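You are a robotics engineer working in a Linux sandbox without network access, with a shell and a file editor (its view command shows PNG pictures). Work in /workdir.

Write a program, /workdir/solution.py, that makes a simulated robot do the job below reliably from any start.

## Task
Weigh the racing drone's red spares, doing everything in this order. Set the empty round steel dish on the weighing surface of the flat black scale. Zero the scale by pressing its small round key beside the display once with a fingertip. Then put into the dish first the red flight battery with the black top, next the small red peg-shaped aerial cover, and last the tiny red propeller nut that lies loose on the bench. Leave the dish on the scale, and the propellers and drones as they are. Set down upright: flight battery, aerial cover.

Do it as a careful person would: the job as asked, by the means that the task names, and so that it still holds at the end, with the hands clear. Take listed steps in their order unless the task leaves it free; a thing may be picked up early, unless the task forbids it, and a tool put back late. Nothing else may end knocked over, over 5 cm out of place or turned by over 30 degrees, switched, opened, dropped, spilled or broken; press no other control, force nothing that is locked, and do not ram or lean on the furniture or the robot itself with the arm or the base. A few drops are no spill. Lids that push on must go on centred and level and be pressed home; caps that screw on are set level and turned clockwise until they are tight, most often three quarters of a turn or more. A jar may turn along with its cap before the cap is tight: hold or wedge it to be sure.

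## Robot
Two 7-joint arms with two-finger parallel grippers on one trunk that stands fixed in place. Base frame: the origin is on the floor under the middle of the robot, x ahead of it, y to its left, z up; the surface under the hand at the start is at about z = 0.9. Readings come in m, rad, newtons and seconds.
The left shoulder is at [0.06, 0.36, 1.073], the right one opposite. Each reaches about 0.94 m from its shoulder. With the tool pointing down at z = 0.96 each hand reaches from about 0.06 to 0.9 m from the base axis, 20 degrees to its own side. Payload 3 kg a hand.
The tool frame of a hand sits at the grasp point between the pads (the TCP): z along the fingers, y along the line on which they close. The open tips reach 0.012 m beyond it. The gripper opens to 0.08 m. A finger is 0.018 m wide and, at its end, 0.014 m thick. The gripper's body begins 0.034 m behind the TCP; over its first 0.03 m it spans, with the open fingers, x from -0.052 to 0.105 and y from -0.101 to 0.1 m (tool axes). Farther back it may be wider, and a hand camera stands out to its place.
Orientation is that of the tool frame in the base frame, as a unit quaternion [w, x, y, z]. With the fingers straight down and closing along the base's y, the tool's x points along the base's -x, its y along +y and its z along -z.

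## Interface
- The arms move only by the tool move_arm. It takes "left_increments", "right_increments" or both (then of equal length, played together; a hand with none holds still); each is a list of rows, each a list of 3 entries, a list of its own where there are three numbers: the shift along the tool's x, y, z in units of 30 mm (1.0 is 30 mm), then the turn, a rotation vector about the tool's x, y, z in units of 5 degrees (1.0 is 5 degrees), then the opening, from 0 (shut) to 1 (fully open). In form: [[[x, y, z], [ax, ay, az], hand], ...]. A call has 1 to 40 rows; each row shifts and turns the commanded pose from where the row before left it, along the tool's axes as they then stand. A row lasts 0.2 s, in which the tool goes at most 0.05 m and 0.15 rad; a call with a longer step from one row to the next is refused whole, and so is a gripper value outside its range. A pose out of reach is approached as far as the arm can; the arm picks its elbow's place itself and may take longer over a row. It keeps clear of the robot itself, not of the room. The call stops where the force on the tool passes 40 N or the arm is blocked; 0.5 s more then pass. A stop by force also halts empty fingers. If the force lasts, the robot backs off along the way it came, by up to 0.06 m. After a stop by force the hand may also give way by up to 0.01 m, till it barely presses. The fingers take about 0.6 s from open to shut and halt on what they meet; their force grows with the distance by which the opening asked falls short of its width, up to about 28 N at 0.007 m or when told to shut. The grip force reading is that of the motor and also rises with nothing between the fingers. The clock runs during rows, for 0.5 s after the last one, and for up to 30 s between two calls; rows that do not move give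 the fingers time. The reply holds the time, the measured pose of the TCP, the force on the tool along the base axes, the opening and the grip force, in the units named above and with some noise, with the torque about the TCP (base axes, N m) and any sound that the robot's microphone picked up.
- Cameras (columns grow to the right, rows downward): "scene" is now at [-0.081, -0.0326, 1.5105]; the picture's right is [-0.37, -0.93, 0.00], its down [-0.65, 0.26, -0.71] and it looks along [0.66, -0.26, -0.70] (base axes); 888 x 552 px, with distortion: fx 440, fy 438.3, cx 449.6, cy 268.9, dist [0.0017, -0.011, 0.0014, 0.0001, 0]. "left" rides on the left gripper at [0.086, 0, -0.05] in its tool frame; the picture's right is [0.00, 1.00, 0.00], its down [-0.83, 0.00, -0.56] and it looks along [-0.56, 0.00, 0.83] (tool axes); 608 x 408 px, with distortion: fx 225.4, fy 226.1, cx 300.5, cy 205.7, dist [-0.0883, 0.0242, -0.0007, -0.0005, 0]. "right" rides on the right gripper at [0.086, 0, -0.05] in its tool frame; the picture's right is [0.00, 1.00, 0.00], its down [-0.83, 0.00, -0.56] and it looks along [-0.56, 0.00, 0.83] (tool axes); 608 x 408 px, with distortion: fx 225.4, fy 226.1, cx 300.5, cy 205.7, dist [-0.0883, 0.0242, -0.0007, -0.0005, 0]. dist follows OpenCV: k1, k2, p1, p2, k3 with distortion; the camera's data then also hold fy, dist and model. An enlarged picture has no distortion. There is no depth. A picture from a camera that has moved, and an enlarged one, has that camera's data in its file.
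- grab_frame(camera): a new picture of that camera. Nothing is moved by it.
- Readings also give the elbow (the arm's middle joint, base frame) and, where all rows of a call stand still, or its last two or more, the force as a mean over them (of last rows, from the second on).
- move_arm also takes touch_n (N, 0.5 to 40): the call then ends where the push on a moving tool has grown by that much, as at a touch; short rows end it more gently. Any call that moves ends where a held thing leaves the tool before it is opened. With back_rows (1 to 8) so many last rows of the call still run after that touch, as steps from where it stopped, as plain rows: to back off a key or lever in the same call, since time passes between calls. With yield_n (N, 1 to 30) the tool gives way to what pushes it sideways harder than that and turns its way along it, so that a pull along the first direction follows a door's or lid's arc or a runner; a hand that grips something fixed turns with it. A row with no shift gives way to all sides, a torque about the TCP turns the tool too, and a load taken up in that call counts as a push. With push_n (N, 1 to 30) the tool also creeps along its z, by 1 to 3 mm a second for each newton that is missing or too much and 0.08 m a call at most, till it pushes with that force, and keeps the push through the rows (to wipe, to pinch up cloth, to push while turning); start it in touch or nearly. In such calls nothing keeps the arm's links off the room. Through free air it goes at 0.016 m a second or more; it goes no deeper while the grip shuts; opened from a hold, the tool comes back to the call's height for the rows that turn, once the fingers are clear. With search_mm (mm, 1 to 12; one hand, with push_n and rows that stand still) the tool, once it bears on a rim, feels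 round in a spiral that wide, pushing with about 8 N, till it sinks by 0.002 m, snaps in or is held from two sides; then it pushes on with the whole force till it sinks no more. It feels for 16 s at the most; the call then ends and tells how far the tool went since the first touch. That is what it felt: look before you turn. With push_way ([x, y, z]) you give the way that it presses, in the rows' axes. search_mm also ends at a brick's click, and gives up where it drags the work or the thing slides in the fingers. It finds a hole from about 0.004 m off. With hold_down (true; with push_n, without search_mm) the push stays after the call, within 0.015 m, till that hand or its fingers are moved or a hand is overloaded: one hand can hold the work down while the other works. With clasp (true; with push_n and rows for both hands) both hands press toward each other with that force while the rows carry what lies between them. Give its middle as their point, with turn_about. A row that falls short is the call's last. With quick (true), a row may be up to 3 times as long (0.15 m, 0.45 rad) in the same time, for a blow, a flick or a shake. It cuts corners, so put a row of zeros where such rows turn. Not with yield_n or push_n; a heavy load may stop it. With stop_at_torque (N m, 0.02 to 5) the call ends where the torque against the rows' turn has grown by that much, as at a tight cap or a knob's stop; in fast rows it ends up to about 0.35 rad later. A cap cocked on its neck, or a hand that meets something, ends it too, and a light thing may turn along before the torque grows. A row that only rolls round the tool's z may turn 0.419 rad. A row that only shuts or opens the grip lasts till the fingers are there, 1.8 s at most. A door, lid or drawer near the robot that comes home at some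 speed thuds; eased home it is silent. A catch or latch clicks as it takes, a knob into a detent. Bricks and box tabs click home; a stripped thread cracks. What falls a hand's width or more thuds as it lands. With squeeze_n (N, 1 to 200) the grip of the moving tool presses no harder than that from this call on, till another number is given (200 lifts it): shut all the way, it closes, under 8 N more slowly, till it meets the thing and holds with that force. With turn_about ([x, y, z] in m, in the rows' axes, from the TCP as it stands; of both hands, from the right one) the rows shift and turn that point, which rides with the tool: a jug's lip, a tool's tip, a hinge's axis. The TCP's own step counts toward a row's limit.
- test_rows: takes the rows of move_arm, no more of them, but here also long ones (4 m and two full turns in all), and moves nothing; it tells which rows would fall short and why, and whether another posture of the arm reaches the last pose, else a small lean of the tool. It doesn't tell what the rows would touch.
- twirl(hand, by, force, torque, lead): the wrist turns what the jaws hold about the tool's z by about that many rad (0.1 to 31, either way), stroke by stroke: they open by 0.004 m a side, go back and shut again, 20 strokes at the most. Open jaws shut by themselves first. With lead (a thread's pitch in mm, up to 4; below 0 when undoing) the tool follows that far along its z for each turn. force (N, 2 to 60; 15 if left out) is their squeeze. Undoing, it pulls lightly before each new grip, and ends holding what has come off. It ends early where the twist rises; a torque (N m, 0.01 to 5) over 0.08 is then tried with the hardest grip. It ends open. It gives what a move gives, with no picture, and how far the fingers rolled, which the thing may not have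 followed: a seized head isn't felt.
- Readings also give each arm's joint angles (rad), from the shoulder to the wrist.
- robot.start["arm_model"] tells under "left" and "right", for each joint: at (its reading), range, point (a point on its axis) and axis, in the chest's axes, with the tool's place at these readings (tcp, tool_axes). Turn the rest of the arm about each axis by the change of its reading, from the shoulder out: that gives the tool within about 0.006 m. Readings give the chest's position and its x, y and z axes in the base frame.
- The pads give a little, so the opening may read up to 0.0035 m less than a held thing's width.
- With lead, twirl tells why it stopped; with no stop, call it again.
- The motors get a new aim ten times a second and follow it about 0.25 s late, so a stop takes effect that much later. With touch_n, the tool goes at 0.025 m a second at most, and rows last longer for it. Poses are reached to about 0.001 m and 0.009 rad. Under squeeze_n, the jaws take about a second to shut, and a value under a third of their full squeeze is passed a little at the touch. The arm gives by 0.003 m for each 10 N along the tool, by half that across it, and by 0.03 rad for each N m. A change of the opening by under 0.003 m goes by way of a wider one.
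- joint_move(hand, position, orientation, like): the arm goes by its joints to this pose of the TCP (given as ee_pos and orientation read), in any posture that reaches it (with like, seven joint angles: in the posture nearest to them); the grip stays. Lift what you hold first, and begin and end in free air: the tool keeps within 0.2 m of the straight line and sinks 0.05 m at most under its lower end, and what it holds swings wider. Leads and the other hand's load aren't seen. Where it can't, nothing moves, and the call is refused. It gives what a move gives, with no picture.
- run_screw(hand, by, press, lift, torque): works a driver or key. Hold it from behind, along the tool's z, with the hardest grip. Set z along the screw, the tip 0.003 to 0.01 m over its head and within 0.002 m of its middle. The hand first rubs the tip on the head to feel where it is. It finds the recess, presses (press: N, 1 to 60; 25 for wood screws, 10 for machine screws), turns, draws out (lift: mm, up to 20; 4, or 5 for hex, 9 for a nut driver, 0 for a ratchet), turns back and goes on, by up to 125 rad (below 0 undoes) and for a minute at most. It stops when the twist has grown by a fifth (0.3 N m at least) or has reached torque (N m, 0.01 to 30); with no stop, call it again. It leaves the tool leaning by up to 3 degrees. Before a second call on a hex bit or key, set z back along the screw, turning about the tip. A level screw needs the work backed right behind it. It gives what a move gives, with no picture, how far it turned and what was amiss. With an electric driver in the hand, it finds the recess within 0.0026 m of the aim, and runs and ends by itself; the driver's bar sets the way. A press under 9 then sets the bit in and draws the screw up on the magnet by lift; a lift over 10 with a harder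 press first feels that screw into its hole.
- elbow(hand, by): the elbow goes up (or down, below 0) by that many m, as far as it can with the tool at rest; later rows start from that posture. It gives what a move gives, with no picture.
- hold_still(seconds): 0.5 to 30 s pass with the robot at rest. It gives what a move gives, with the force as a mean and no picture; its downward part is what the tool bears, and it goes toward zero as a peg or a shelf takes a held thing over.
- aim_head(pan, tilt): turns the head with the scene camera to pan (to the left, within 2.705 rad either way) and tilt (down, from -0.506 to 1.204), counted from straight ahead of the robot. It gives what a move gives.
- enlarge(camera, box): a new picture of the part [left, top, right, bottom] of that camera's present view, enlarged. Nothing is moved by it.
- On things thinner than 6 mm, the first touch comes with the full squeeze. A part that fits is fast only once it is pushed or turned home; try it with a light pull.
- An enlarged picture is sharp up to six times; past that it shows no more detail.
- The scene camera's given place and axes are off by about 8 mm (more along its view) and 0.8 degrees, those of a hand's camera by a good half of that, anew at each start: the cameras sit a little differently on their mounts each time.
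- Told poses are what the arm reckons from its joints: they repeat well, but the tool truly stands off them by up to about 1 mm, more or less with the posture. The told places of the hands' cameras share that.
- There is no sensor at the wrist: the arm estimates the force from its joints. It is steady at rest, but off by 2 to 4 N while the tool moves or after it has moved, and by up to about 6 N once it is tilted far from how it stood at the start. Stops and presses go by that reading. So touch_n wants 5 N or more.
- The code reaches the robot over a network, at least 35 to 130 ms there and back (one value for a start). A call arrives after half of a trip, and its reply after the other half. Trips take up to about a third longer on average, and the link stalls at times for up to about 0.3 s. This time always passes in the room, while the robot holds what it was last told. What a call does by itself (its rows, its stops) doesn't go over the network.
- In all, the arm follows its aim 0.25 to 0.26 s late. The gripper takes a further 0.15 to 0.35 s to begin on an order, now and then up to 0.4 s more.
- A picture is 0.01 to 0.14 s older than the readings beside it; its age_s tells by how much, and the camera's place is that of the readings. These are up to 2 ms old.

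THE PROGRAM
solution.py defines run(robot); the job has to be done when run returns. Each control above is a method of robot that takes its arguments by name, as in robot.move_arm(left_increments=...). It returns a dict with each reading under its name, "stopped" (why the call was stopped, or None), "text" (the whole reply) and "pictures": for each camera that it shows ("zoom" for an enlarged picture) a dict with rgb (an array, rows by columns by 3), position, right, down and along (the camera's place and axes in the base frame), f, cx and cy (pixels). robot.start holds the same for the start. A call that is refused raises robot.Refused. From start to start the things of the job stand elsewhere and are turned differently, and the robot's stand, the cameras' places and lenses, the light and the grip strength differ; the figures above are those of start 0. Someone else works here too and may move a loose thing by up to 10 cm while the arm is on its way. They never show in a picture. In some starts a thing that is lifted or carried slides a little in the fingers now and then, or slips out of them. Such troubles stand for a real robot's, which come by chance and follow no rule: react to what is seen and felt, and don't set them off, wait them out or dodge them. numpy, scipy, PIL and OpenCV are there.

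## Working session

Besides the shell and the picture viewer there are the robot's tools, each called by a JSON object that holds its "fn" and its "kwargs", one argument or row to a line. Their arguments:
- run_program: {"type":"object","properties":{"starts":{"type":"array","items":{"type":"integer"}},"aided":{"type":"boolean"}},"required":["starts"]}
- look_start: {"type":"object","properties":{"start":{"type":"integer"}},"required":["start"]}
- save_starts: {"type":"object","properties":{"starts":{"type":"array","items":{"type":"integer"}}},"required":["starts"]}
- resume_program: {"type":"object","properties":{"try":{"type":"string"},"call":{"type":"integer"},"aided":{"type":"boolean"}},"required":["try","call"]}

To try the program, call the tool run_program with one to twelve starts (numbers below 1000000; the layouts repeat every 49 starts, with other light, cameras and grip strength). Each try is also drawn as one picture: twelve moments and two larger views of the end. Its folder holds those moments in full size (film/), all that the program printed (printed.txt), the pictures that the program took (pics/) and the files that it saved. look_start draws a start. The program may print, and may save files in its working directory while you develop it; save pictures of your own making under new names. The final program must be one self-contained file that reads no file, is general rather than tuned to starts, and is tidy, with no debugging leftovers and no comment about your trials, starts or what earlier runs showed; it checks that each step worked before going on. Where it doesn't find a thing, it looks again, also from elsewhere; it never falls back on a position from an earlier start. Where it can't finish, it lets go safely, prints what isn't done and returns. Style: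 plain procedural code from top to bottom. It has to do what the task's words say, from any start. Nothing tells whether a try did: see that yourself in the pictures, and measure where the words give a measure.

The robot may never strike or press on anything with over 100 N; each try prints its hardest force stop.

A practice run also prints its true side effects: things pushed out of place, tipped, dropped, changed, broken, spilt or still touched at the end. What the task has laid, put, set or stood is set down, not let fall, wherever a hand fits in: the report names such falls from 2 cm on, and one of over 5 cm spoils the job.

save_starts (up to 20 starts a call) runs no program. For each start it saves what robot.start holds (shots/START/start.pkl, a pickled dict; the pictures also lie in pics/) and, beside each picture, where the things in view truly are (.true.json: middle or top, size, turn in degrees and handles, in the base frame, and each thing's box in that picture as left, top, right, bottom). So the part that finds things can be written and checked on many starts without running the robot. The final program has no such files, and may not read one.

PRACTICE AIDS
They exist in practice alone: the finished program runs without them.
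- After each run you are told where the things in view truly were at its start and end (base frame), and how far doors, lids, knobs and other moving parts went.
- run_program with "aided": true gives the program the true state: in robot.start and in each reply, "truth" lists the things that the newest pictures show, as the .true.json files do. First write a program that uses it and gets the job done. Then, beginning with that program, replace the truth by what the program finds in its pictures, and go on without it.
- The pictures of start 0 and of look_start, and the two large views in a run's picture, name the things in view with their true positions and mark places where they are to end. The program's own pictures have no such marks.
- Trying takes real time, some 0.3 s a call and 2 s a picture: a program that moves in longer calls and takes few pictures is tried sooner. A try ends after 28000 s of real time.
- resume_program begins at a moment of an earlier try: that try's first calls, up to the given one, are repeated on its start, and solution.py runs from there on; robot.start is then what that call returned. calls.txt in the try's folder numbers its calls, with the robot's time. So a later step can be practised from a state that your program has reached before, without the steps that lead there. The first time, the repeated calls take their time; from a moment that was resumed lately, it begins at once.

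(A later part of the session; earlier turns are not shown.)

View /workdir/runs/051_start1011/film.png

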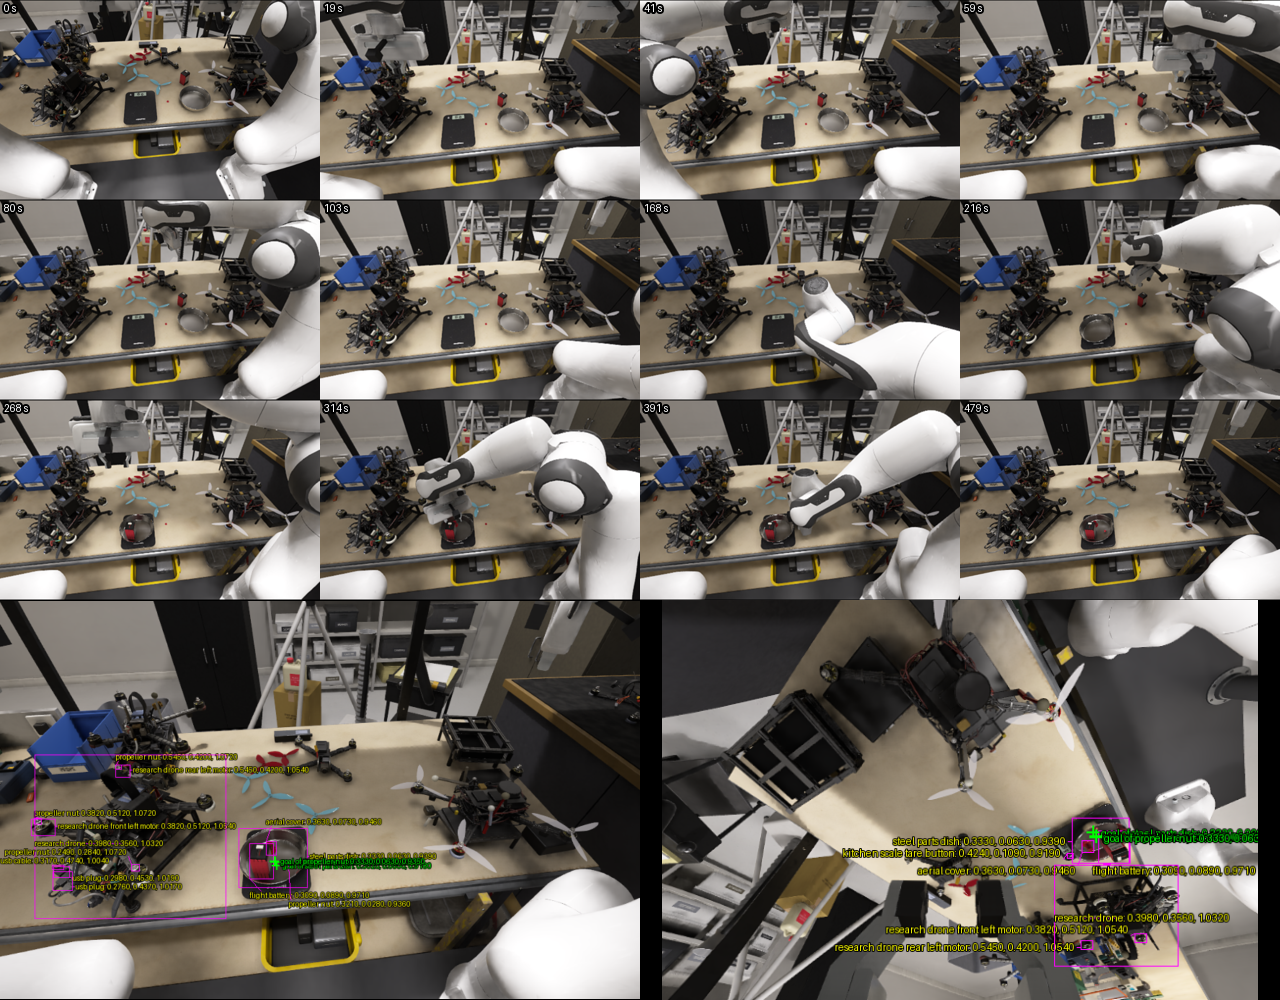

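{"fn": "run_program", "kwargs": {
  "starts": [1041,1044,1054,1018,1019,1020,1021,1022,1023,1024,1025,1026]
}}

```text
start 1041: the program ran to its end; ended at 454 s after 304 calls; force stops 0; side effects: none; picture: runs/052_start1041/film.png
truly, at the start (base frame, m): steel parts dish middle [0.47, -0.22, 0.921], turned -90.0 degrees; kitchen scale pan top [0.432, 0.06, 0.918], turned 90.0 degrees; kitchen scale tare button middle [0.524, 0.109, 0.919], slid to -0.0 (shut 0.0, open 0.002); flight battery middle [0.598, -0.185, 0.939], turned -156.0 degrees; dish top [0.47, -0.22, 0.914], turned -90.0 degrees; aerial cover middle [0.927, 0.024, 0.914], turned -90.0 degrees; propeller nut middle [0.477, -0.076, 0.903], turned -90.0 degrees; propeller nut middle [0.521, 0.202, 1.072], turned -90.0 degrees; research drone rear right motor middle [0.521, 0.202, 1.054], turned to -0.0 degrees (shut 0.0, open 360.0); propeller nut middle [0.599, -0.325, 0.993], turned -90.0 degrees; large clockwise propeller middle [0.617, -0.333, 0.986], turned -22.0 degrees; survey drone front left motor middle [0.599, -0.325, 0.976], turned to 0.0 degrees (shut 0.0, open 360.0); propeller nut middle [0.389, -0.342, 0.993], turned -90.0 degrees; large anticlockwise propeller middle [0.372, -0.353, 0.986], turned -150.0 degrees; survey drone front right motor middle [0.389, -0.342, 0.976], turned to 0.0 degrees (shut 0.0, open 360.0); propeller nut middle [0.35, 0.283, 1.072], turned -90.0 degrees
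truly, at the end (base frame, m): steel parts dish middle [0.433, 0.055, 0.939], turned -70.0 degrees; kitchen scale pan top [0.432, 0.06, 0.918], turned 90.0 degrees; kitchen scale tare button middle [0.524, 0.109, 0.919], slid to -0.0 (shut 0.0, open 0.002); flight battery middle [0.412, 0.076, 0.971], turned -121.0 degrees; dish top [0.433, 0.055, 0.932], turned -70.0 degrees; aerial cover middle [0.467, 0.045, 0.946], turned -21.0 degrees; propeller nut middle [0.421, 0.019, 0.935], turned -120.0 degrees; propeller nut middle [0.481, 0.512, 1.072], turned -91.0 degrees; research drone front left motor middle [0.481, 0.512, 1.054], turned to -0.0 degrees (shut 0.0, open 360.0); usb plug middle [0.398, 0.453, 1.019], turned -122.0 degrees; propeller nut middle [0.349, 0.284, 1.072], turned -80.0 degrees; usb plug middle [0.375, 0.437, 1.017], turned -122.0 degrees; usb plug middle [0.362, 0.421, 1.016], turned -122.0 degrees; research drone front right motor middle [0.349, 0.284, 1.054], turned to 10.8 degrees (shut 0.0, open 360.0); usb cable middle [0.337, 0.397, 1.006]; usb cable middle [0.359, 0.461, 0.997]
truly, parts that move: kitchen scale tare button slides from 0 (shut) to 2 (open) mm: -0 at the start, -0 to 1.6 on the way, -0 at the end; research drone rear right motor turns from 0 (shut) to 360 (open) degrees: -0 at the start, -0 to -0 on the way, -0 at the end; survey drone front left motor turns from 0 (shut) to 360 (open) degrees: 0 at the start, 0 to 0 on the way, 0 at the end; survey drone front right motor turns from 0 (shut) to 360 (open) degrees: 0 at the start, 0 to 0 on the way, 0 at the end; research drone front left motor turns from 0 (shut) to 360 (open) degrees: -0 at the start, -0 to -0 on the way, -0 at the end; research drone front right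 motor turns from 0 (shut) to 360 (open) degrees: -0 at the start, -0 to 10.8 on the way, 10.8 at the end; research drone rear left motor turns from 0 (shut) to 360 (open) degrees: -0 at the start, -0 to -0 on the way, -0 at the end; second research drone front right motor turns from 0 (shut) to 360 (open) degrees: -0 at the start, -0 to -0 on the way, -0 at the end

start 1044: the program ran to its end; ended at 398 s after 257 calls; force stops 0; side effects: none; picture: runs/052_start1044/film.png
truly, at the start (base frame, m): steel parts dish middle [0.47, -0.22, 0.921], turned -90.0 degrees; kitchen scale pan top [0.432, 0.06, 0.918], turned 90.0 degrees; kitchen scale tare button middle [0.524, 0.109, 0.919], slid to -0.0 (shut 0.0, open 0.002); flight battery middle [0.616, -0.175, 0.939], turned -89.0 degrees; dish top [0.47, -0.22, 0.914], turned -90.0 degrees; aerial cover middle [0.927, 0.024, 0.914], turned -90.0 degrees; propeller nut middle [0.477, -0.076, 0.903], turned -90.0 degrees; propeller nut middle [0.521, 0.202, 1.072], turned -90.0 degrees; propeller nut middle [0.599, -0.325, 0.993], turned -90.0 degrees; large clockwise propeller middle [0.617, -0.333, 0.986], turned -22.0 degrees; research drone rear right motor middle [0.521, 0.202, 1.054], turned to -0.0 degrees (shut 0.0, open 360.0); survey drone front left motor middle [0.599, -0.325, 0.976], turned to 0.0 degrees (shut 0.0, open 360.0); survey drone middle [0.511, -0.478, 1.004], turned -90.0 degrees; propeller nut middle [0.389, -0.342, 0.993], turned -90.0 degrees; large anticlockwise propeller middle [0.372, -0.353, 0.986], turned -150.0 degrees; survey drone front right motor middle [0.389, -0.342, 0.976], turned to 0.0 degrees (shut 0.0, open 360.0)
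truly, at the end (base frame, m): steel parts dish middle [0.431, 0.057, 0.939], turned -63.0 degrees; kitchen scale pan top [0.432, 0.06, 0.918], turned 90.0 degrees; kitchen scale tare button middle [0.524, 0.109, 0.919], slid to -0.0 (shut 0.0, open 0.002); flight battery middle [0.411, 0.081, 0.971], turned -59.0 degrees; dish top [0.431, 0.057, 0.932], turned -63.0 degrees; aerial cover middle [0.466, 0.049, 0.946], turned -11.0 degrees; propeller nut middle [0.421, 0.022, 0.935], turned -112.0 degrees; propeller nut middle [0.483, 0.514, 1.072], turned -91.0 degrees; research drone front left motor middle [0.483, 0.514, 1.054], turned to -0.0 degrees (shut 0.0, open 360.0); usb plug middle [0.399, 0.455, 1.019], turned -123.0 degrees; propeller nut middle [0.348, 0.287, 1.072], turned -75.0 degrees; usb plug middle [0.377, 0.44, 1.017], turned -123.0 degrees; usb plug middle [0.363, 0.424, 1.016], turned -123.0 degrees; research drone front right motor middle [0.348, 0.287, 1.054], turned to 16.0 degrees (shut 0.0, open 360.0); usb cable middle [0.338, 0.4, 1.006]; usb cable middle [0.36, 0.464, 0.997]
truly, parts that move: kitchen scale tare button slides from 0 (shut) to 2 (open) mm: -0 at the start, -0 to 1.5 on the way, -0 at the end; research drone rear right motor turns from 0 (shut) to 360 (open) degrees: -0 at the start, -0 to -0 on the way, -0 at the end; survey drone front left motor turns from 0 (shut) to 360 (open) degrees: 0 at the start, 0 to 0 on the way, 0 at the end; survey drone front right motor turns from 0 (shut) to 360 (open) degrees: 0 at the start, 0 to 0 on the way, 0 at the end; research drone front left motor turns from 0 (shut) to 360 (open) degrees: -0 at the start, -0 to -0 on the way, -0 at the end; research drone front right motor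 turns from 0 (shut) to 360 (open) degrees: -0 at the start, -0 to 16 on the way, 16 at the end; research drone rear left motor turns from 0 (shut) to 360 (open) degrees: -0 at the start, -0 to -0 on the way, -0 at the end; second research drone front right motor turns from 0 (shut) to 360 (open) degrees: -0 at the start, -0 to -0 on the way, -0 at the end

start 1054: the program ran to its end; ended at 461 s after 291 calls; force stops 0; side effects: none; picture: runs/052_start1054/film.png
truly, at the start (base frame, m): steel parts dish middle [0.47, -0.22, 0.921], turned -90.0 degrees; kitchen scale pan top [0.432, 0.06, 0.918], turned 90.0 degrees; kitchen scale tare button middle [0.524, 0.109, 0.919], slid to -0.0 (shut 0.0, open 0.002); flight battery middle [0.647, -0.245, 0.939], turned -5.0 degrees; dish top [0.47, -0.22, 0.914], turned -90.0 degrees; aerial cover middle [0.927, 0.024, 0.914], turned -90.0 degrees; propeller nut middle [0.477, -0.076, 0.903], turned -90.0 degrees; propeller nut middle [0.521, 0.202, 1.072], turned -90.0 degrees; research drone rear right motor middle [0.521, 0.202, 1.054], turned to -0.0 degrees (shut 0.0, open 360.0); propeller nut middle [0.389, -0.342, 0.993], turned -90.0 degrees; large anticlockwise propeller middle [0.372, -0.353, 0.986], turned -150.0 degrees; survey drone front right motor middle [0.389, -0.342, 0.976], turned to 0.0 degrees (shut 0.0, open 360.0); propeller nut middle [0.599, -0.325, 0.993], turned -90.0 degrees; large clockwise propeller middle [0.617, -0.333, 0.986], turned -22.0 degrees; survey drone front left motor middle [0.599, -0.325, 0.976], turned to 0.0 degrees (shut 0.0, open 360.0); kitchen scale middle [0.45, 0.06, 0.909], turned 90.0 degrees
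truly, at the end (base frame, m): steel parts dish middle [0.436, 0.063, 0.939], turned -65.0 degrees; kitchen scale pan top [0.432, 0.06, 0.918], turned 90.0 degrees; kitchen scale tare button middle [0.524, 0.109, 0.919], slid to -0.0 (shut 0.0, open 0.002); flight battery middle [0.412, 0.088, 0.971], turned 48.0 degrees; dish top [0.436, 0.063, 0.932], turned -65.0 degrees; aerial cover middle [0.47, 0.054, 0.946], turned -119.0 degrees; propeller nut middle [0.426, 0.028, 0.935], turned -90.0 degrees; propeller nut middle [0.481, 0.512, 1.072], turned -90.0 degrees; research drone front left motor middle [0.481, 0.512, 1.054], turned to -0.0 degrees (shut 0.0, open 360.0); usb plug middle [0.398, 0.452, 1.019], turned -122.0 degrees; propeller nut middle [0.35, 0.283, 1.072], turned -85.0 degrees; usb plug middle [0.375, 0.436, 1.017], turned -122.0 degrees; usb plug middle [0.362, 0.42, 1.016], turned -122.0 degrees; research drone front right motor middle [0.35, 0.283, 1.054], turned to 5.5 degrees (shut 0.0, open 360.0); usb cable middle [0.359, 0.459, 0.997]; usb cable middle [0.337, 0.396, 1.006]
truly, parts that move: kitchen scale tare button slides from 0 (shut) to 2 (open) mm: -0 at the start, -0 to 1.5 on the way, -0 at the end; research drone rear right motor turns from 0 (shut) to 360 (open) degrees: -0 at the start, -0 to -0 on the way, -0 at the end; survey drone front right motor turns from 0 (shut) to 360 (open) degrees: 0 at the start, 0 to 0 on the way, 0 at the end; survey drone front left motor turns from 0 (shut) to 360 (open) degrees: 0 at the start, 0 to 0 on the way, 0 at the end; research drone front left motor turns from 0 (shut) to 360 (open) degrees: -0 at the start, -0 to -0 on the way, -0 at the end; research drone front right motor turns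 from 0 (shut) to 360 (open) degrees: -0 at the start, -0 to 5.5 on the way, 5.5 at the end; research drone rear left motor turns from 0 (shut) to 360 (open) degrees: -0 at the start, -0 to -0 on the way, -0 at the end; second research drone front right motor turns from 0 (shut) to 360 (open) degrees: -0 at the start, -0 to -0 on the way, -0 at the end
The cover slipped from the fingers.

start 1018: the program ran to its end; ended at 346 s after 240 calls; force stops 0; side effects: none; picture: runs/052_start1018/film.png
truly, at the start (base frame, m): steel parts dish middle [0.47, -0.17, 0.921], turned -90.0 degrees; kitchen scale pan top [0.432, 0.11, 0.918], turned 90.0 degrees; kitchen scale tare button middle [0.524, 0.158, 0.919], slid to -0.0 (shut 0.0, open 0.002); flight battery middle [0.613, -0.2, 0.939], turned -66.0 degrees; dish top [0.47, -0.17, 0.914], turned -90.0 degrees; aerial cover middle [0.927, 0.073, 0.914], turned -90.0 degrees; propeller nut middle [0.477, -0.026, 0.903], turned -90.0 degrees; propeller nut middle [0.521, 0.251, 1.072], turned -90.0 degrees; research drone rear right motor middle [0.521, 0.251, 1.054], turned to -0.0 degrees (shut 0.0, open 360.0); propeller nut middle [0.598, -0.275, 0.993], turned -90.0 degrees; large clockwise propeller middle [0.616, -0.283, 0.986], turned -22.0 degrees; survey drone front left motor middle [0.598, -0.275, 0.976], turned to 0.0 degrees (shut 0.0, open 360.0); propeller nut middle [0.389, -0.293, 0.993], turned -90.0 degrees; large anticlockwise propeller middle [0.372, -0.303, 0.986], turned -150.0 degrees; survey drone front right motor middle [0.389, -0.293, 0.976], turned to 0.0 degrees (shut 0.0, open 360.0); survey drone middle [0.511, -0.429, 1.004], turned -90.0 degrees
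truly, at the end (base frame, m): steel parts dish middle [0.436, 0.114, 0.939], turned -63.0 degrees; kitchen scale pan top [0.432, 0.11, 0.918], turned 90.0 degrees; kitchen scale tare button middle [0.524, 0.158, 0.919], slid to -0.0 (shut 0.0, open 0.002); flight battery middle [0.411, 0.131, 0.971], turned -70.0 degrees; dish top [0.436, 0.114, 0.932], turned -63.0 degrees; aerial cover middle [0.471, 0.106, 0.946], turned 62.0 degrees; propeller nut middle [0.445, 0.079, 0.935], turned -120.0 degrees; propeller nut middle [0.48, 0.562, 1.072], turned -90.0 degrees; propeller nut middle [0.35, 0.333, 1.072], turned -90.0 degrees; research drone front left motor middle [0.48, 0.562, 1.054], turned to -0.0 degrees (shut 0.0, open 360.0); research drone front right motor middle [0.35, 0.333, 1.054], turned to -0.0 degrees (shut 0.0, open 360.0); usb plug middle [0.398, 0.502, 1.019], turned -122.0 degrees; usb plug middle [0.375, 0.486, 1.017], turned -122.0 degrees; usb plug middle [0.362, 0.469, 1.016], turned -122.0 degrees; usb cable middle [0.337, 0.445, 1.006]; research drone middle [0.499, 0.407, 1.032], turned -90.0 degrees
truly, parts that move: kitchen scale tare button slides from 0 (shut) to 2 (open) mm: -0 at the start, -0 to 1.5 on the way, -0 at the end; research drone rear right motor turns from 0 (shut) to 360 (open) degrees: -0 at the start, -0 to -0 on the way, -0 at the end; survey drone front left motor turns from 0 (shut) to 360 (open) degrees: 0 at the start, 0 to 0 on the way, 0 at the end; survey drone front right motor turns from 0 (shut) to 360 (open) degrees: 0 at the start, 0 to 0 on the way, 0 at the end; research drone front left motor turns from 0 (shut) to 360 (open) degrees: -0 at the start, -0 to -0 on the way, -0 at the end; research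 drone front right motor turns from 0 (shut) to 360 (open) degrees: -0 at the start, -0 to -0 on the way, -0 at the end; research drone rear left motor turns from 0 (shut) to 360 (open) degrees: -0 at the start, -0 to -0 on the way, -0 at the end; second research drone front right motor turns from 0 (shut) to 360 (open) degrees: -0 at the start, -0 to -0 on the way, -0 at the end

start 1019: the program ran to its end; ended at 736 s after 428 calls; force stops 0; side effects: survey quad was pushed out of place; clear prop is still touched; red nut was dropped, not set down; propeller nut was let fall 5 cm into its place; picture: runs/052_start1019/film.png
truly, at the start (base frame, m): steel parts dish middle [0.47, -0.27, 0.921], turned -90.0 degrees; kitchen scale pan top [0.432, 0.01, 0.918], turned 90.0 degrees; kitchen scale tare button middle [0.524, 0.058, 0.919], slid to -0.0 (shut 0.0, open 0.002); flight battery middle [0.602, -0.282, 0.939], turned -49.0 degrees; dish top [0.47, -0.27, 0.914], turned -90.0 degrees; aerial cover middle [0.927, -0.027, 0.914], turned -90.0 degrees; propeller nut middle [0.477, -0.126, 0.903], turned -90.0 degrees; propeller nut middle [0.521, 0.151, 1.072], turned -90.0 degrees; research drone rear right motor middle [0.521, 0.151, 1.054], turned to -0.0 degrees (shut 0.0, open 360.0); propeller nut middle [0.389, -0.393, 0.993], turned -90.0 degrees; large anticlockwise propeller middle [0.372, -0.403, 0.986], turned -150.0 degrees; propeller nut middle [0.35, 0.233, 1.072], turned -90.0 degrees; survey drone front right motor middle [0.389, -0.393, 0.976], turned to 0.0 degrees (shut 0.0, open 360.0); propeller nut middle [0.598, -0.375, 0.993], turned -90.0 degrees; research drone front right motor middle [0.35,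 0.233, 1.054], turned to -0.0 degrees (shut 0.0, open 360.0); large clockwise propeller middle [0.616, -0.383, 0.986], turned -22.0 degrees
truly, at the end (base frame, m): steel parts dish middle [0.429, 0.006, 0.939], turned -64.0 degrees; kitchen scale pan top [0.432, 0.01, 0.918], turned 90.0 degrees; kitchen scale tare button middle [0.524, 0.058, 0.919], slid to -0.0 (shut 0.0, open 0.002); flight battery middle [0.399, 0.027, 0.971], turned 29.0 degrees; dish top [0.429, 0.006, 0.932], turned -64.0 degrees; aerial cover middle [0.461, -0.011, 0.946], turned -170.0 degrees; medium anticlockwise propeller middle [0.683, 0.013, 0.904], turned -105.0 degrees; medium anticlockwise propeller middle [0.782, 0.084, 0.904], turned -68.0 degrees; propeller nut middle [0.788, -0.03, 0.936], turned -90.0 degrees; far racing drone front left motor middle [0.788, -0.03, 0.919], turned to -0.0 degrees (shut 0.0, open 360.0); small anticlockwise propeller middle [0.841, 0.038, 0.904], turned -97.0 degrees; second research drone front right motor middle [0.755, 0.252, 1.052], turned to -0.0 degrees (shut 0.0, open 360.0); propeller nut middle [0.755, 0.252, 1.07], turned -90.0 degrees; research drone rear right motor middle [0.521, 0.151, 1.054], turned to -0.0 degrees (shut 0.0, open 360.0); propeller nut middle [0.521, 0.151, 1.072], turned -90.0 degrees; medium clockwise propeller middle [0.606, -0.084, 0.904], turned 44.0 degrees
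truly, parts that move: kitchen scale tare button slides from 0 (shut) to 2 (open) mm: -0 at the start, -0 to 1.5 on the way, -0 at the end; research drone rear right motor turns from 0 (shut) to 360 (open) degrees: -0 at the start, -0 to -0 on the way, -0 at the end; survey drone front right motor turns from 0 (shut) to 360 (open) degrees: 0 at the start, 0 to 0 on the way, 0 at the end; research drone front right motor turns from 0 (shut) to 360 (open) degrees: -0 at the start, -0 to -0 on the way, -0 at the end; research drone front left motor turns from 0 (shut) to 360 (open) degrees: -0 at the start, -0 to -0 on the way, -0 at the end; survey drone front left motor turns from 0 (shut) to 360 (open) degrees: 0 at the start, 0 to 0 on the way, 0 at the end; research drone rear left motor turns from 0 (shut) to 360 (open) degrees: -0 at the start, -0 to -0 on the way, -0 at the end; second research drone front right motor turns from 0 (shut) to 360 (open) degrees: -0 at the start, -0 to -0 on the way, -0 at the end
The battery slipped from the fingers.
The nut slipped from the fingers.
Stopped because the nut is nowhere to be seen. Not done: nut into the dish.

start 1020: the program ran to its end; ended at 355 s after 243 calls; force stops 0; side effects: none; picture: runs/052_start1020/film.png
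truly, at the start (base frame, m): steel parts dish middle [0.372, -0.209, 0.921], turned -11.0 degrees; kitchen scale pan top [0.382, 0.06, 0.918], turned 90.0 degrees; kitchen scale tare button middle [0.474, 0.109, 0.919], slid to -0.0 (shut 0.0, open 0.002); flight battery middle [0.61, -0.185, 0.939], turned 68.0 degrees; dish top [0.372, -0.209, 0.914], turned -11.0 degrees; aerial cover middle [0.877, 0.024, 0.914], turned -90.0 degrees; propeller nut middle [0.427, -0.076, 0.903], turned -90.0 degrees; propeller nut middle [0.549, -0.325, 0.993], turned -90.0 degrees; large clockwise propeller middle [0.567, -0.333, 0.986], turned -22.0 degrees; survey drone front left motor middle [0.549, -0.325, 0.976], turned to 0.0 degrees (shut 0.0, open 360.0); propeller nut middle [0.471, 0.202, 1.072], turned -90.0 degrees; survey drone middle [0.461, -0.478, 1.004], turned -90.0 degrees; research drone rear right motor middle [0.471, 0.202, 1.054], turned to -0.0 degrees (shut 0.0, open 360.0); propeller nut middle [0.339, -0.342, 0.993], turned -90.0 degrees; large anticlockwise propeller middle [0.322, -0.353, 0.986], turned -150.0 degrees; survey drone front right motor middle [0.339, -0.342, 0.976], turned to 0.0 degrees (shut 0.0, open 360.0)
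truly, at the end (base frame, m): steel parts dish middle [0.388, 0.058, 0.939], turned 11.0 degrees; kitchen scale pan top [0.382, 0.06, 0.918], turned 90.0 degrees; kitchen scale tare button middle [0.474, 0.109, 0.919], slid to -0.0 (shut 0.0, open 0.002); flight battery middle [0.362, 0.08, 0.971], turned 100.0 degrees; dish top [0.388, 0.058, 0.932], turned 11.0 degrees; aerial cover middle [0.426, 0.062, 0.946], turned 71.0 degrees; propeller nut middle [0.389, 0.023, 0.935], turned -102.0 degrees; propeller nut middle [0.43, 0.512, 1.072], turned -90.0 degrees; research drone front left motor middle [0.43, 0.512, 1.054], turned to -0.0 degrees (shut 0.0, open 360.0); propeller nut middle [0.595, 0.422, 1.072], turned -90.0 degrees; usb plug middle [0.348, 0.452, 1.019], turned -122.0 degrees; research drone rear left motor middle [0.595, 0.422, 1.054], turned to -0.0 degrees (shut 0.0, open 360.0); usb plug middle [0.325, 0.436, 1.017], turned -122.0 degrees; propeller nut middle [0.3, 0.283, 1.072], turned -90.0 degrees; usb plug middle [0.312, 0.419, 1.016], turned -122.0 degrees; research drone middle [0.448, 0.357, 1.032], turned -90.0 degrees
truly, parts that move: kitchen scale tare button slides from 0 (shut) to 2 (open) mm: -0 at the start, -0 to 1.4 on the way, -0 at the end; survey drone front left motor turns from 0 (shut) to 360 (open) degrees: 0 at the start, 0 to 0 on the way, 0 at the end; research drone rear right motor turns from 0 (shut) to 360 (open) degrees: -0 at the start, -0 to -0 on the way, -0 at the end; survey drone front right motor turns from 0 (shut) to 360 (open) degrees: 0 at the start, 0 to 0 on the way, 0 at the end; research drone rear left motor turns from 0 (shut) to 360 (open) degrees: -0 at the start, -0 to -0 on the way, -0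 at the end; research drone front right motor turns from 0 (shut) to 360 (open) degrees: -0 at the start, -0 to -0 on the way, -0 at the end; research drone front left motor turns from 0 (shut) to 360 (open) degrees: -0 at the start, -0 to -0 on the way, -0 at the end; second research drone front right motor turns from 0 (shut) to 360 (open) degrees: -0 at the start, -0 to -0 on the way, -0 at the end

start 1021: the program ran to its end; ended at 781 s after 551 calls; force stops 0; side effects: none; picture: runs/052_start1021/film.png
truly, at the start (base frame, m): steel parts dish middle [0.37, -0.22, 0.921], turned -90.0 degrees; kitchen scale pan top [0.332, 0.06, 0.918], turned 90.0 degrees; kitchen scale tare button middle [0.424, 0.109, 0.919], slid to -0.0 (shut 0.0, open 0.002); flight battery middle [0.567, -0.191, 0.939], turned -22.0 degrees; dish top [0.37, -0.22, 0.914], turned -90.0 degrees; aerial cover middle [0.827, 0.024, 0.914], turned -90.0 degrees; propeller nut middle [0.377, -0.076, 0.903], turned -90.0 degrees; propeller nut middle [0.42, 0.2, 1.072], turned -91.0 degrees; propeller nut middle [0.499, -0.325, 0.993], turned -90.0 degrees; large clockwise propeller middle [0.517, -0.333, 0.986], turned -22.0 degrees; research drone rear right motor middle [0.42, 0.2, 1.054], turned to -0.0 degrees (shut 0.0, open 360.0); propeller nut middle [0.655, 0.302, 1.07], turned -90.0 degrees; survey drone front left motor middle [0.499, -0.325, 0.976], turned to 0.0 degrees (shut 0.0, open 360.0); second research drone front right motor middle [0.655, 0.302, 1.052], turned to -0.0 degrees (shut 0.0, open 360.0); propeller nut middle [0.813, -0.208, 0.936], turned -90.0 degrees; sensor frame middle [0.715, -0.593, 0.953], turned -90.0 degrees
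truly, at the end (base frame, m): steel parts dish middle [0.331, 0.059, 0.939], turned -60.0 degrees; kitchen scale pan top [0.332, 0.06, 0.918], turned 90.0 degrees; kitchen scale tare button middle [0.424, 0.109, 0.919], slid to -0.0 (shut 0.0, open 0.002); flight battery middle [0.303, 0.078, 0.971], turned 20.0 degrees; dish top [0.331, 0.059, 0.932], turned -60.0 degrees; aerial cover middle [0.366, 0.059, 0.946], turned 79.0 degrees; propeller nut middle [0.34, 0.023, 0.935], turned -92.0 degrees; propeller nut middle [0.379, 0.506, 1.072], turned -88.0 degrees; research drone front left motor middle [0.379, 0.506, 1.054], turned to -0.0 degrees (shut 0.0, open 360.0); propeller nut middle [0.546, 0.421, 1.072], turned -88.0 degrees; research drone rear left motor middle [0.546, 0.421, 1.054], turned to -0.0 degrees (shut 0.0, open 360.0); usb plug middle [0.298, 0.443, 1.019], turned -120.0 degrees; research drone middle [0.402, 0.351, 1.032], turned -88.0 degrees; usb cable middle [0.316, 0.465, 1.004]; usb plug middle [0.276, 0.426, 1.017], turned -119.0 degrees; usb plug middle [0.264, 0.409, 1.016], turned -120.0 degrees
truly, parts that move: kitchen scale tare button slides from 0 (shut) to 2 (open) mm: -0 at the start, -0 to 1.5 on the way, -0 at the end; research drone rear right motor turns from 0 (shut) to 360 (open) degrees: -0 at the start, -0 to -0 on the way, -0 at the end; survey drone front left motor turns from 0 (shut) to 360 (open) degrees: 0 at the start, 0 to 0 on the way, 0 at the end; second research drone front right motor turns from 0 (shut) to 360 (open) degrees: -0 at the start, -0 to -0 on the way, -0 at the end; research drone front left motor turns from 0 (shut) to 360 (open) degrees: 0 at the start, 0 to 0 on the way, -0 at the end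; research drone rear left motor turns from 0 (shut) to 360 (open) degrees: 0 at the start, 0 to 0 on the way, -0 at the end; research drone front right motor turns from 0 (shut) to 360 (open) degrees: -0 at the start, -0 to -0 on the way, -0 at the end; far racing drone front left motor turns from 0 (shut) to 360 (open) degrees: -0 at the start, -0 to -0 on the way, -0 at the end

start 1022: the program ran to its end; ended at 421 s after 262 calls; force stops 0; side effects: none; picture: runs/052_start1022/film.png
truly, at the start (base frame, m): steel parts dish middle [0.42, -0.22, 0.921], turned -90.0 degrees; kitchen scale pan top [0.382, 0.06, 0.918], turned 90.0 degrees; kitchen scale tare button middle [0.474, 0.109, 0.919], slid to -0.0 (shut 0.0, open 0.002); flight battery middle [0.567, -0.181, 0.939], turned 148.0 degrees; dish top [0.42, -0.22, 0.914], turned -90.0 degrees; aerial cover middle [0.877, 0.024, 0.914], turned -90.0 degrees; propeller nut middle [0.427, -0.076, 0.903], turned -90.0 degrees; propeller nut middle [0.471, 0.202, 1.072], turned -90.0 degrees; research drone rear right motor middle [0.471, 0.202, 1.054], turned to -0.0 degrees (shut 0.0, open 360.0); propeller nut middle [0.549, -0.325, 0.993], turned -90.0 degrees; large clockwise propeller middle [0.567, -0.333, 0.986], turned -22.0 degrees; survey drone front left motor middle [0.549, -0.325, 0.976], turned to 0.0 degrees (shut 0.0, open 360.0); survey drone middle [0.461, -0.478, 1.004], turned -90.0 degrees; propeller nut middle [0.339, -0.342, 0.993], turned -90.0 degrees; large anticlockwise propeller middle [0.322, -0.353, 0.986], turned -150.0 degrees; survey drone front right motor middle [0.339, -0.342, 0.976], turned to 0.0 degrees (shut 0.0, open 360.0)
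truly, at the end (base frame, m): steel parts dish middle [0.386, 0.055, 0.939], turned -57.0 degrees; kitchen scale pan top [0.382, 0.06, 0.918], turned 90.0 degrees; flight battery middle [0.362, 0.076, 0.971], turned -169.0 degrees; dish top [0.386, 0.055, 0.932], turned -57.0 degrees; aerial cover middle [0.418, 0.053, 0.946], turned 94.0 degrees; propeller nut middle [0.389, 0.024, 0.936], turned -88.0 degrees; propeller nut middle [0.43, 0.512, 1.072], turned -90.0 degrees; research drone front left motor middle [0.43, 0.512, 1.054], turned to -0.0 degrees (shut 0.0, open 360.0); usb plug middle [0.348, 0.452, 1.019], turned -122.0 degrees; research drone rear left motor middle [0.595, 0.422, 1.054], turned to -0.0 degrees (shut 0.0, open 360.0); usb plug middle [0.325, 0.436, 1.017], turned -122.0 degrees; propeller nut middle [0.3, 0.283, 1.072], turned -90.0 degrees; usb plug middle [0.312, 0.419, 1.016], turned -122.0 degrees; research drone middle [0.448, 0.357, 1.032], turned -90.0 degrees; research drone front right motor middle [0.3, 0.283, 1.054], turned to -0.0 degrees (shut 0.0, open 360.0); usb cable middle [0.309, 0.459, 0.997]
truly, parts that move: kitchen scale tare button slides from 0 (shut) to 2 (open) mm: -0 at the start, -0 to 1.5 on the way, -0 at the end; research drone rear right motor turns from 0 (shut) to 360 (open) degrees: -0 at the start, -0 to -0 on the way, -0 at the end; survey drone front left motor turns from 0 (shut) to 360 (open) degrees: 0 at the start, 0 to 0 on the way, 0 at the end; survey drone front right motor turns from 0 (shut) to 360 (open) degrees: 0 at the start, 0 to 0 on the way, 0 at the end; research drone front left motor turns from 0 (shut) to 360 (open) degrees: -0 at the start, -0 to -0 on the way, -0 at the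 end; research drone rear left motor turns from 0 (shut) to 360 (open) degrees: -0 at the start, -0 to -0 on the way, -0 at the end; research drone front right motor turns from 0 (shut) to 360 (open) degrees: -0 at the start, -0 to -0 on the way, -0 at the end; second research drone front right motor turns from 0 (shut) to 360 (open) degrees: -0 at the start, -0 to -0 on the way, -0 at the end
The nut slipped from the fingers.

start 1023: the program ran to its end; ended at 407 s after 261 calls; force stops 0; side effects: none; picture: runs/052_start1023/film.png
truly, at the start (base frame, m): steel parts dish middle [0.445, -0.161, 0.921], turned -174.0 degrees; kitchen scale pan top [0.432, 0.11, 0.918], turned 90.0 degrees; kitchen scale tare button middle [0.524, 0.159, 0.919], slid to -0.0 (shut 0.0, open 0.002); flight battery middle [0.652, -0.191, 0.939], turned 157.0 degrees; dish top [0.445, -0.161, 0.914], turned -174.0 degrees; aerial cover middle [0.927, 0.074, 0.914], turned -90.0 degrees; propeller nut middle [0.477, -0.026, 0.903], turned -90.0 degrees; propeller nut middle [0.521, 0.252, 1.072], turned -90.0 degrees; research drone rear right motor middle [0.521, 0.252, 1.054], turned to -0.0 degrees (shut 0.0, open 360.0); propeller nut middle [0.599, -0.275, 0.993], turned -90.0 degrees; large clockwise propeller middle [0.617, -0.283, 0.986], turned -22.0 degrees; survey drone front left motor middle [0.599, -0.275, 0.976], turned to 0.0 degrees (shut 0.0, open 360.0); kitchen scale middle [0.45, 0.11, 0.909], turned 90.0 degrees; propeller nut middle [0.35, 0.333, 1.072], turned -90.0 degrees; research drone front right motor middle [0.35, 0.333, 1.054], turned to -0.0 degrees (shut 0.0, open 360.0); propeller nut middle [0.737, -0.109, 0.936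], turned -90.0 degrees
truly, at the end (base frame, m): steel parts dish middle [0.436, 0.111, 0.939], turned -151.0 degrees; kitchen scale pan top [0.432, 0.11, 0.918], turned 90.0 degrees; kitchen scale tare button middle [0.524, 0.159, 0.919], slid to -0.0 (shut 0.0, open 0.002); flight battery middle [0.413, 0.132, 0.971], turned -160.0 degrees; dish top [0.436, 0.111, 0.932], turned -151.0 degrees; aerial cover middle [0.453, 0.082, 0.946], turned -51.0 degrees; propeller nut middle [0.472, 0.11, 0.935], turned -10.0 degrees; propeller nut middle [0.48, 0.562, 1.072], turned -90.0 degrees; propeller nut middle [0.35, 0.333, 1.072], turned -90.0 degrees; research drone front left motor middle [0.48, 0.562, 1.054], turned to -0.0 degrees (shut 0.0, open 360.0); research drone front right motor middle [0.35, 0.333, 1.054], turned to -0.0 degrees (shut 0.0, open 360.0); usb plug middle [0.398, 0.502, 1.019], turned -122.0 degrees; usb plug middle [0.375, 0.486, 1.017], turned -122.0 degrees; usb plug middle [0.362, 0.469, 1.016], turned -122.0 degrees; usb cable middle [0.337, 0.445, 1.006]; research drone middle [0.498, 0.407, 1.032], turned -90.0 degrees
truly, parts that move: kitchen scale tare button slides from 0 (shut) to 2 (open) mm: -0 at the start, -0 to 2 on the way, -0 at the end; research drone rear right motor turns from 0 (shut) to 360 (open) degrees: -0 at the start, -0 to -0 on the way, -0 at the end; survey drone front left motor turns from 0 (shut) to 360 (open) degrees: 0 at the start, 0 to 0 on the way, 0 at the end; research drone front right motor turns from 0 (shut) to 360 (open) degrees: -0 at the start, -0 to -0 on the way, -0 at the end; far racing drone front right motor turns from 0 (shut) to 360 (open) degrees: -0 at the start, -0 to -0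 on the way, -0 at the end; research drone front left motor turns from 0 (shut) to 360 (open) degrees: -0 at the start, -0 to -0 on the way, -0 at the end; research drone rear left motor turns from 0 (shut) to 360 (open) degrees: -0 at the start, -0 to -0 on the way, -0 at the end; second research drone front right motor turns from 0 (shut) to 360 (open) degrees: -0 at the start, -0 to -0 on the way, -0 at the end

start 1024: the program ran to its end; ended at 362 s after 230 calls; force stops 0; side effects: none; picture: runs/052_start1024/film.png
truly, at the start (base frame, m): steel parts dish middle [0.42, -0.27, 0.921], turned -90.0 degrees; kitchen scale pan top [0.382, 0.01, 0.918], turned 90.0 degrees; kitchen scale tare button middle [0.474, 0.059, 0.919], slid to -0.0 (shut 0.0, open 0.002); flight battery middle [0.567, -0.287, 0.939], turned -92.0 degrees; dish top [0.42, -0.27, 0.914], turned -90.0 degrees; aerial cover middle [0.877, -0.026, 0.914], turned -90.0 degrees; propeller nut middle [0.427, -0.126, 0.903], turned -90.0 degrees; propeller nut middle [0.471, 0.152, 1.072], turned -90.0 degrees; propeller nut middle [0.705, 0.252, 1.07], turned -90.0 degrees; propeller nut middle [0.339, -0.392, 0.993], turned -90.0 degrees; research drone rear right motor middle [0.471, 0.152, 1.054], turned to -0.0 degrees (shut 0.0, open 360.0); large anticlockwise propeller middle [0.322, -0.403, 0.986], turned -150.0 degrees; second research drone front right motor middle [0.705, 0.252, 1.052], turned to -0.0 degrees (shut 0.0, open 360.0); propeller nut middle [0.549, -0.375, 0.993], turned -90.0 degrees; survey drone front right motor middle [0.339, -0.392, 0.976], turned to 0.0 degrees (shut 0.0, open 360.0); large clockwise propeller middle [0.567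, -0.383, 0.986], turned -22.0 degrees
truly, at the end (base frame, m): steel parts dish middle [0.38, 0.01, 0.939], turned -50.0 degrees; kitchen scale pan top [0.382, 0.01, 0.918], turned 90.0 degrees; kitchen scale tare button middle [0.474, 0.059, 0.919], slid to -0.0 (shut 0.0, open 0.002); flight battery middle [0.358, 0.03, 0.971], turned -62.0 degrees; dish top [0.38, 0.01, 0.932], turned -50.0 degrees; aerial cover middle [0.409, 0.031, 0.946], turned 120.0 degrees; propeller nut middle [0.389, -0.026, 0.935], turned -71.0 degrees; propeller nut middle [0.43, 0.462, 1.072], turned -90.0 degrees; research drone front left motor middle [0.43, 0.462, 1.054], turned to -0.0 degrees (shut 0.0, open 360.0); usb plug middle [0.348, 0.402, 1.019], turned -122.0 degrees; usb plug middle [0.325, 0.386, 1.017], turned -122.0 degrees; research drone rear left motor middle [0.595, 0.372, 1.054], turned to -0.0 degrees (shut 0.0, open 360.0); usb plug middle [0.312, 0.369, 1.016], turned -122.0 degrees; usb cable middle [0.309, 0.409, 0.997]; propeller nut middle [0.339, -0.392, 0.993], turned -90.0 degrees; large anticlockwise propeller middle [0.322, -0.403, 0.986], turned -150.0 degrees
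truly, parts that move: kitchen scale tare button slides from 0 (shut) to 2 (open) mm: -0 at the start, -0 to 1.5 on the way, -0 at the end; research drone rear right motor turns from 0 (shut) to 360 (open) degrees: -0 at the start, -0 to -0 on the way, -0 at the end; second research drone front right motor turns from 0 (shut) to 360 (open) degrees: -0 at the start, -0 to -0 on the way, -0 at the end; survey drone front right motor turns from 0 (shut) to 360 (open) degrees: 0 at the start, 0 to 0 on the way, 0 at the end; survey drone front left motor turns from 0 (shut) to 360 (open) degrees: 0 at the start, 0 to 0 on the way, 0 at the end; research drone rear left motor turns from 0 (shut) to 360 (open) degrees: -0 at the start, -0 to -0 on the way, -0 at the end; research drone front left motor turns from 0 (shut) to 360 (open) degrees: -0 at the start, -0 to -0 on the way, -0 at the end; research drone front right motor turns from 0 (shut) to 360 (open) degrees: -0 at the start, -0 to -0 on the way, -0 at the end

start 1025: the simulator could not run this start; take another

start 1026: the program ran to its end; ended at 340 s after 230 calls; force stops 0; side effects: none; picture: runs/052_start1026/film.png
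truly, at the start (base frame, m): steel parts dish middle [0.389, -0.208, 0.921], turned 93.0 degrees; kitchen scale pan top [0.382, 0.06, 0.918], turned 90.0 degrees; kitchen scale tare button middle [0.474, 0.109, 0.919], slid to -0.0 (shut 0.0, open 0.002); flight battery middle [0.566, -0.228, 0.939], turned 12.0 degrees; dish top [0.389, -0.208, 0.914], turned 93.0 degrees; aerial cover middle [0.877, 0.024, 0.914], turned -90.0 degrees; propeller nut middle [0.427, -0.076, 0.903], turned -90.0 degrees; propeller nut middle [0.471, 0.202, 1.072], turned -90.0 degrees; research drone rear right motor middle [0.471, 0.202, 1.054], turned to -0.0 degrees (shut 0.0, open 360.0); propeller nut middle [0.549, -0.325, 0.993], turned -90.0 degrees; large clockwise propeller middle [0.567, -0.333, 0.986], turned -22.0 degrees; survey drone front left motor middle [0.549, -0.325, 0.976], turned to 0.0 degrees (shut 0.0, open 360.0); propeller nut middle [0.339, -0.342, 0.993], turned -90.0 degrees; large anticlockwise propeller middle [0.322, -0.353, 0.986], turned -150.0 degrees; survey drone front right motor middle [0.339, -0.342, 0.976], turned to 0.0 degrees (shut 0.0, open 360.0); survey drone middle [0.461, -0.478, 1.004], turned -90.0 degrees
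truly, at the end (base frame, m): steel parts dish middle [0.384, 0.06, 0.939], turned 138.0 degrees; kitchen scale pan top [0.382, 0.06, 0.918], turned 90.0 degrees; kitchen scale tare button middle [0.474, 0.109, 0.919], slid to -0.0 (shut 0.0, open 0.002); flight battery middle [0.355, 0.078, 0.971], turned 51.0 degrees; dish top [0.384, 0.06, 0.932], turned 138.0 degrees; aerial cover middle [0.423, 0.053, 0.946], turned 60.0 degrees; propeller nut middle [0.395, 0.025, 0.935], turned -61.0 degrees; propeller nut middle [0.43, 0.512, 1.072], turned -90.0 degrees; research drone front left motor middle [0.43, 0.512, 1.054], turned to -0.0 degrees (shut 0.0, open 360.0); usb plug middle [0.348, 0.452, 1.019], turned -122.0 degrees; usb plug middle [0.325, 0.436, 1.017], turned -122.0 degrees; research drone rear left motor middle [0.595, 0.422, 1.054], turned to -0.0 degrees (shut 0.0, open 360.0); propeller nut middle [0.3, 0.283, 1.072], turned -90.0 degrees; usb plug middle [0.312, 0.419, 1.016], turned -122.0 degrees; research drone middle [0.448, 0.357, 1.032], turned -90.0 degrees; research drone front right motor middle [0.3, 0.283, 1.054], turned to -0.0 degrees (shut 0.0, open 360.0)
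truly, parts that move: kitchen scale tare button slides from 0 (shut) to 2 (open) mm: -0 at the start, -0 to 2 on the way, -0 at the end; research drone rear right motor turns from 0 (shut) to 360 (open) degrees: -0 at the start, -0 to -0 on the way, -0 at the end; survey drone front left motor turns from 0 (shut) to 360 (open) degrees: 0 at the start, 0 to 0 on the way, 0 at the end; survey drone front right motor turns from 0 (shut) to 360 (open) degrees: 0 at the start, 0 to 0 on the way, 0 at the end; research drone rear left motor turns from 0 (shut) to 360 (open) degrees: -0 at the start, -0 to -0 on the way, -0 at the end; research drone front right motor turns from 0 (shut) to 360 (open) degrees: -0 at the start, -0 to -0 on the way, -0 at the end; research drone front left motor turns from 0 (shut) to 360 (open) degrees: -0 at the start, -0 to -0 on the way, -0 at the end; second research drone front right motor turns from 0 (shut) to 360 (open) degrees: -0 at the start, -0 to -0 on the way, -0 at the end
```

View /workdir/runs/052_start1019/film.png

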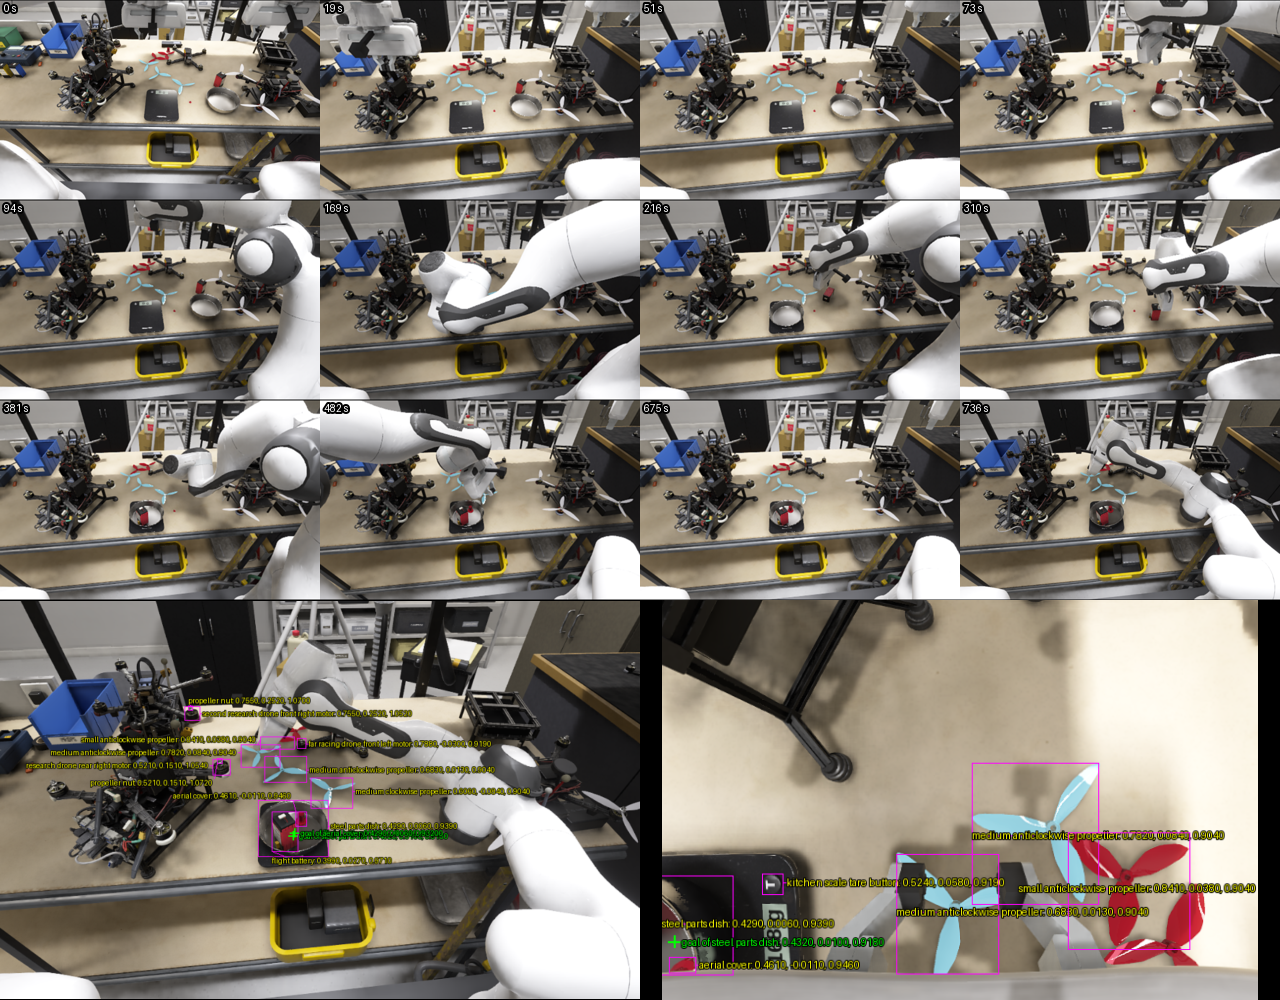

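```bash
cd /workdir && cat build.sh && ls src tools 2>/dev/null; wc -l src/*; ls runs/052_start1019/film; ls runs/052_start1019/pics | wc -l; head -5 runs/052_start1019/calls.txt | cut -c1-300
```

```text
#!/bin/bash
# build.sh dev | final
cd /workdir
if [ "$1" = dev ]; then cat src/[a-z]_*.py > solution.py; else cat src/[a-y]_*.py | grep -v '#DEBUG' | sed -e :a -e '/^\n*$/{$d;N;ba' -e '}' > solution.py; fi
python -c "import ast;ast.parse(open('solution.py').read())"; wc -l solution.py
src:
a_head.py
b_pictures.py
c_plan.py
d_move.py
e_job.py
z_dev.py
  141 src/a_head.py
  400 src/b_pictures.py
  344 src/c_plan.py
  365 src/d_move.py
  344 src/e_job.py
   77 src/z_dev.py
 1671 total
00_0s.png
01_19s.png
02_51s.png
03_73s.png
04_94s.png
05_169s.png
06_216s.png
07_310s.png
08_381s.png
09_482s.png
10_675s.png
11_736s.png
228
1 2.4 s aim_head
2 5.7 s move_arm
3 7.3 s move_arm
4 7.5 s grab_frame
5 7.6 s enlarge
```

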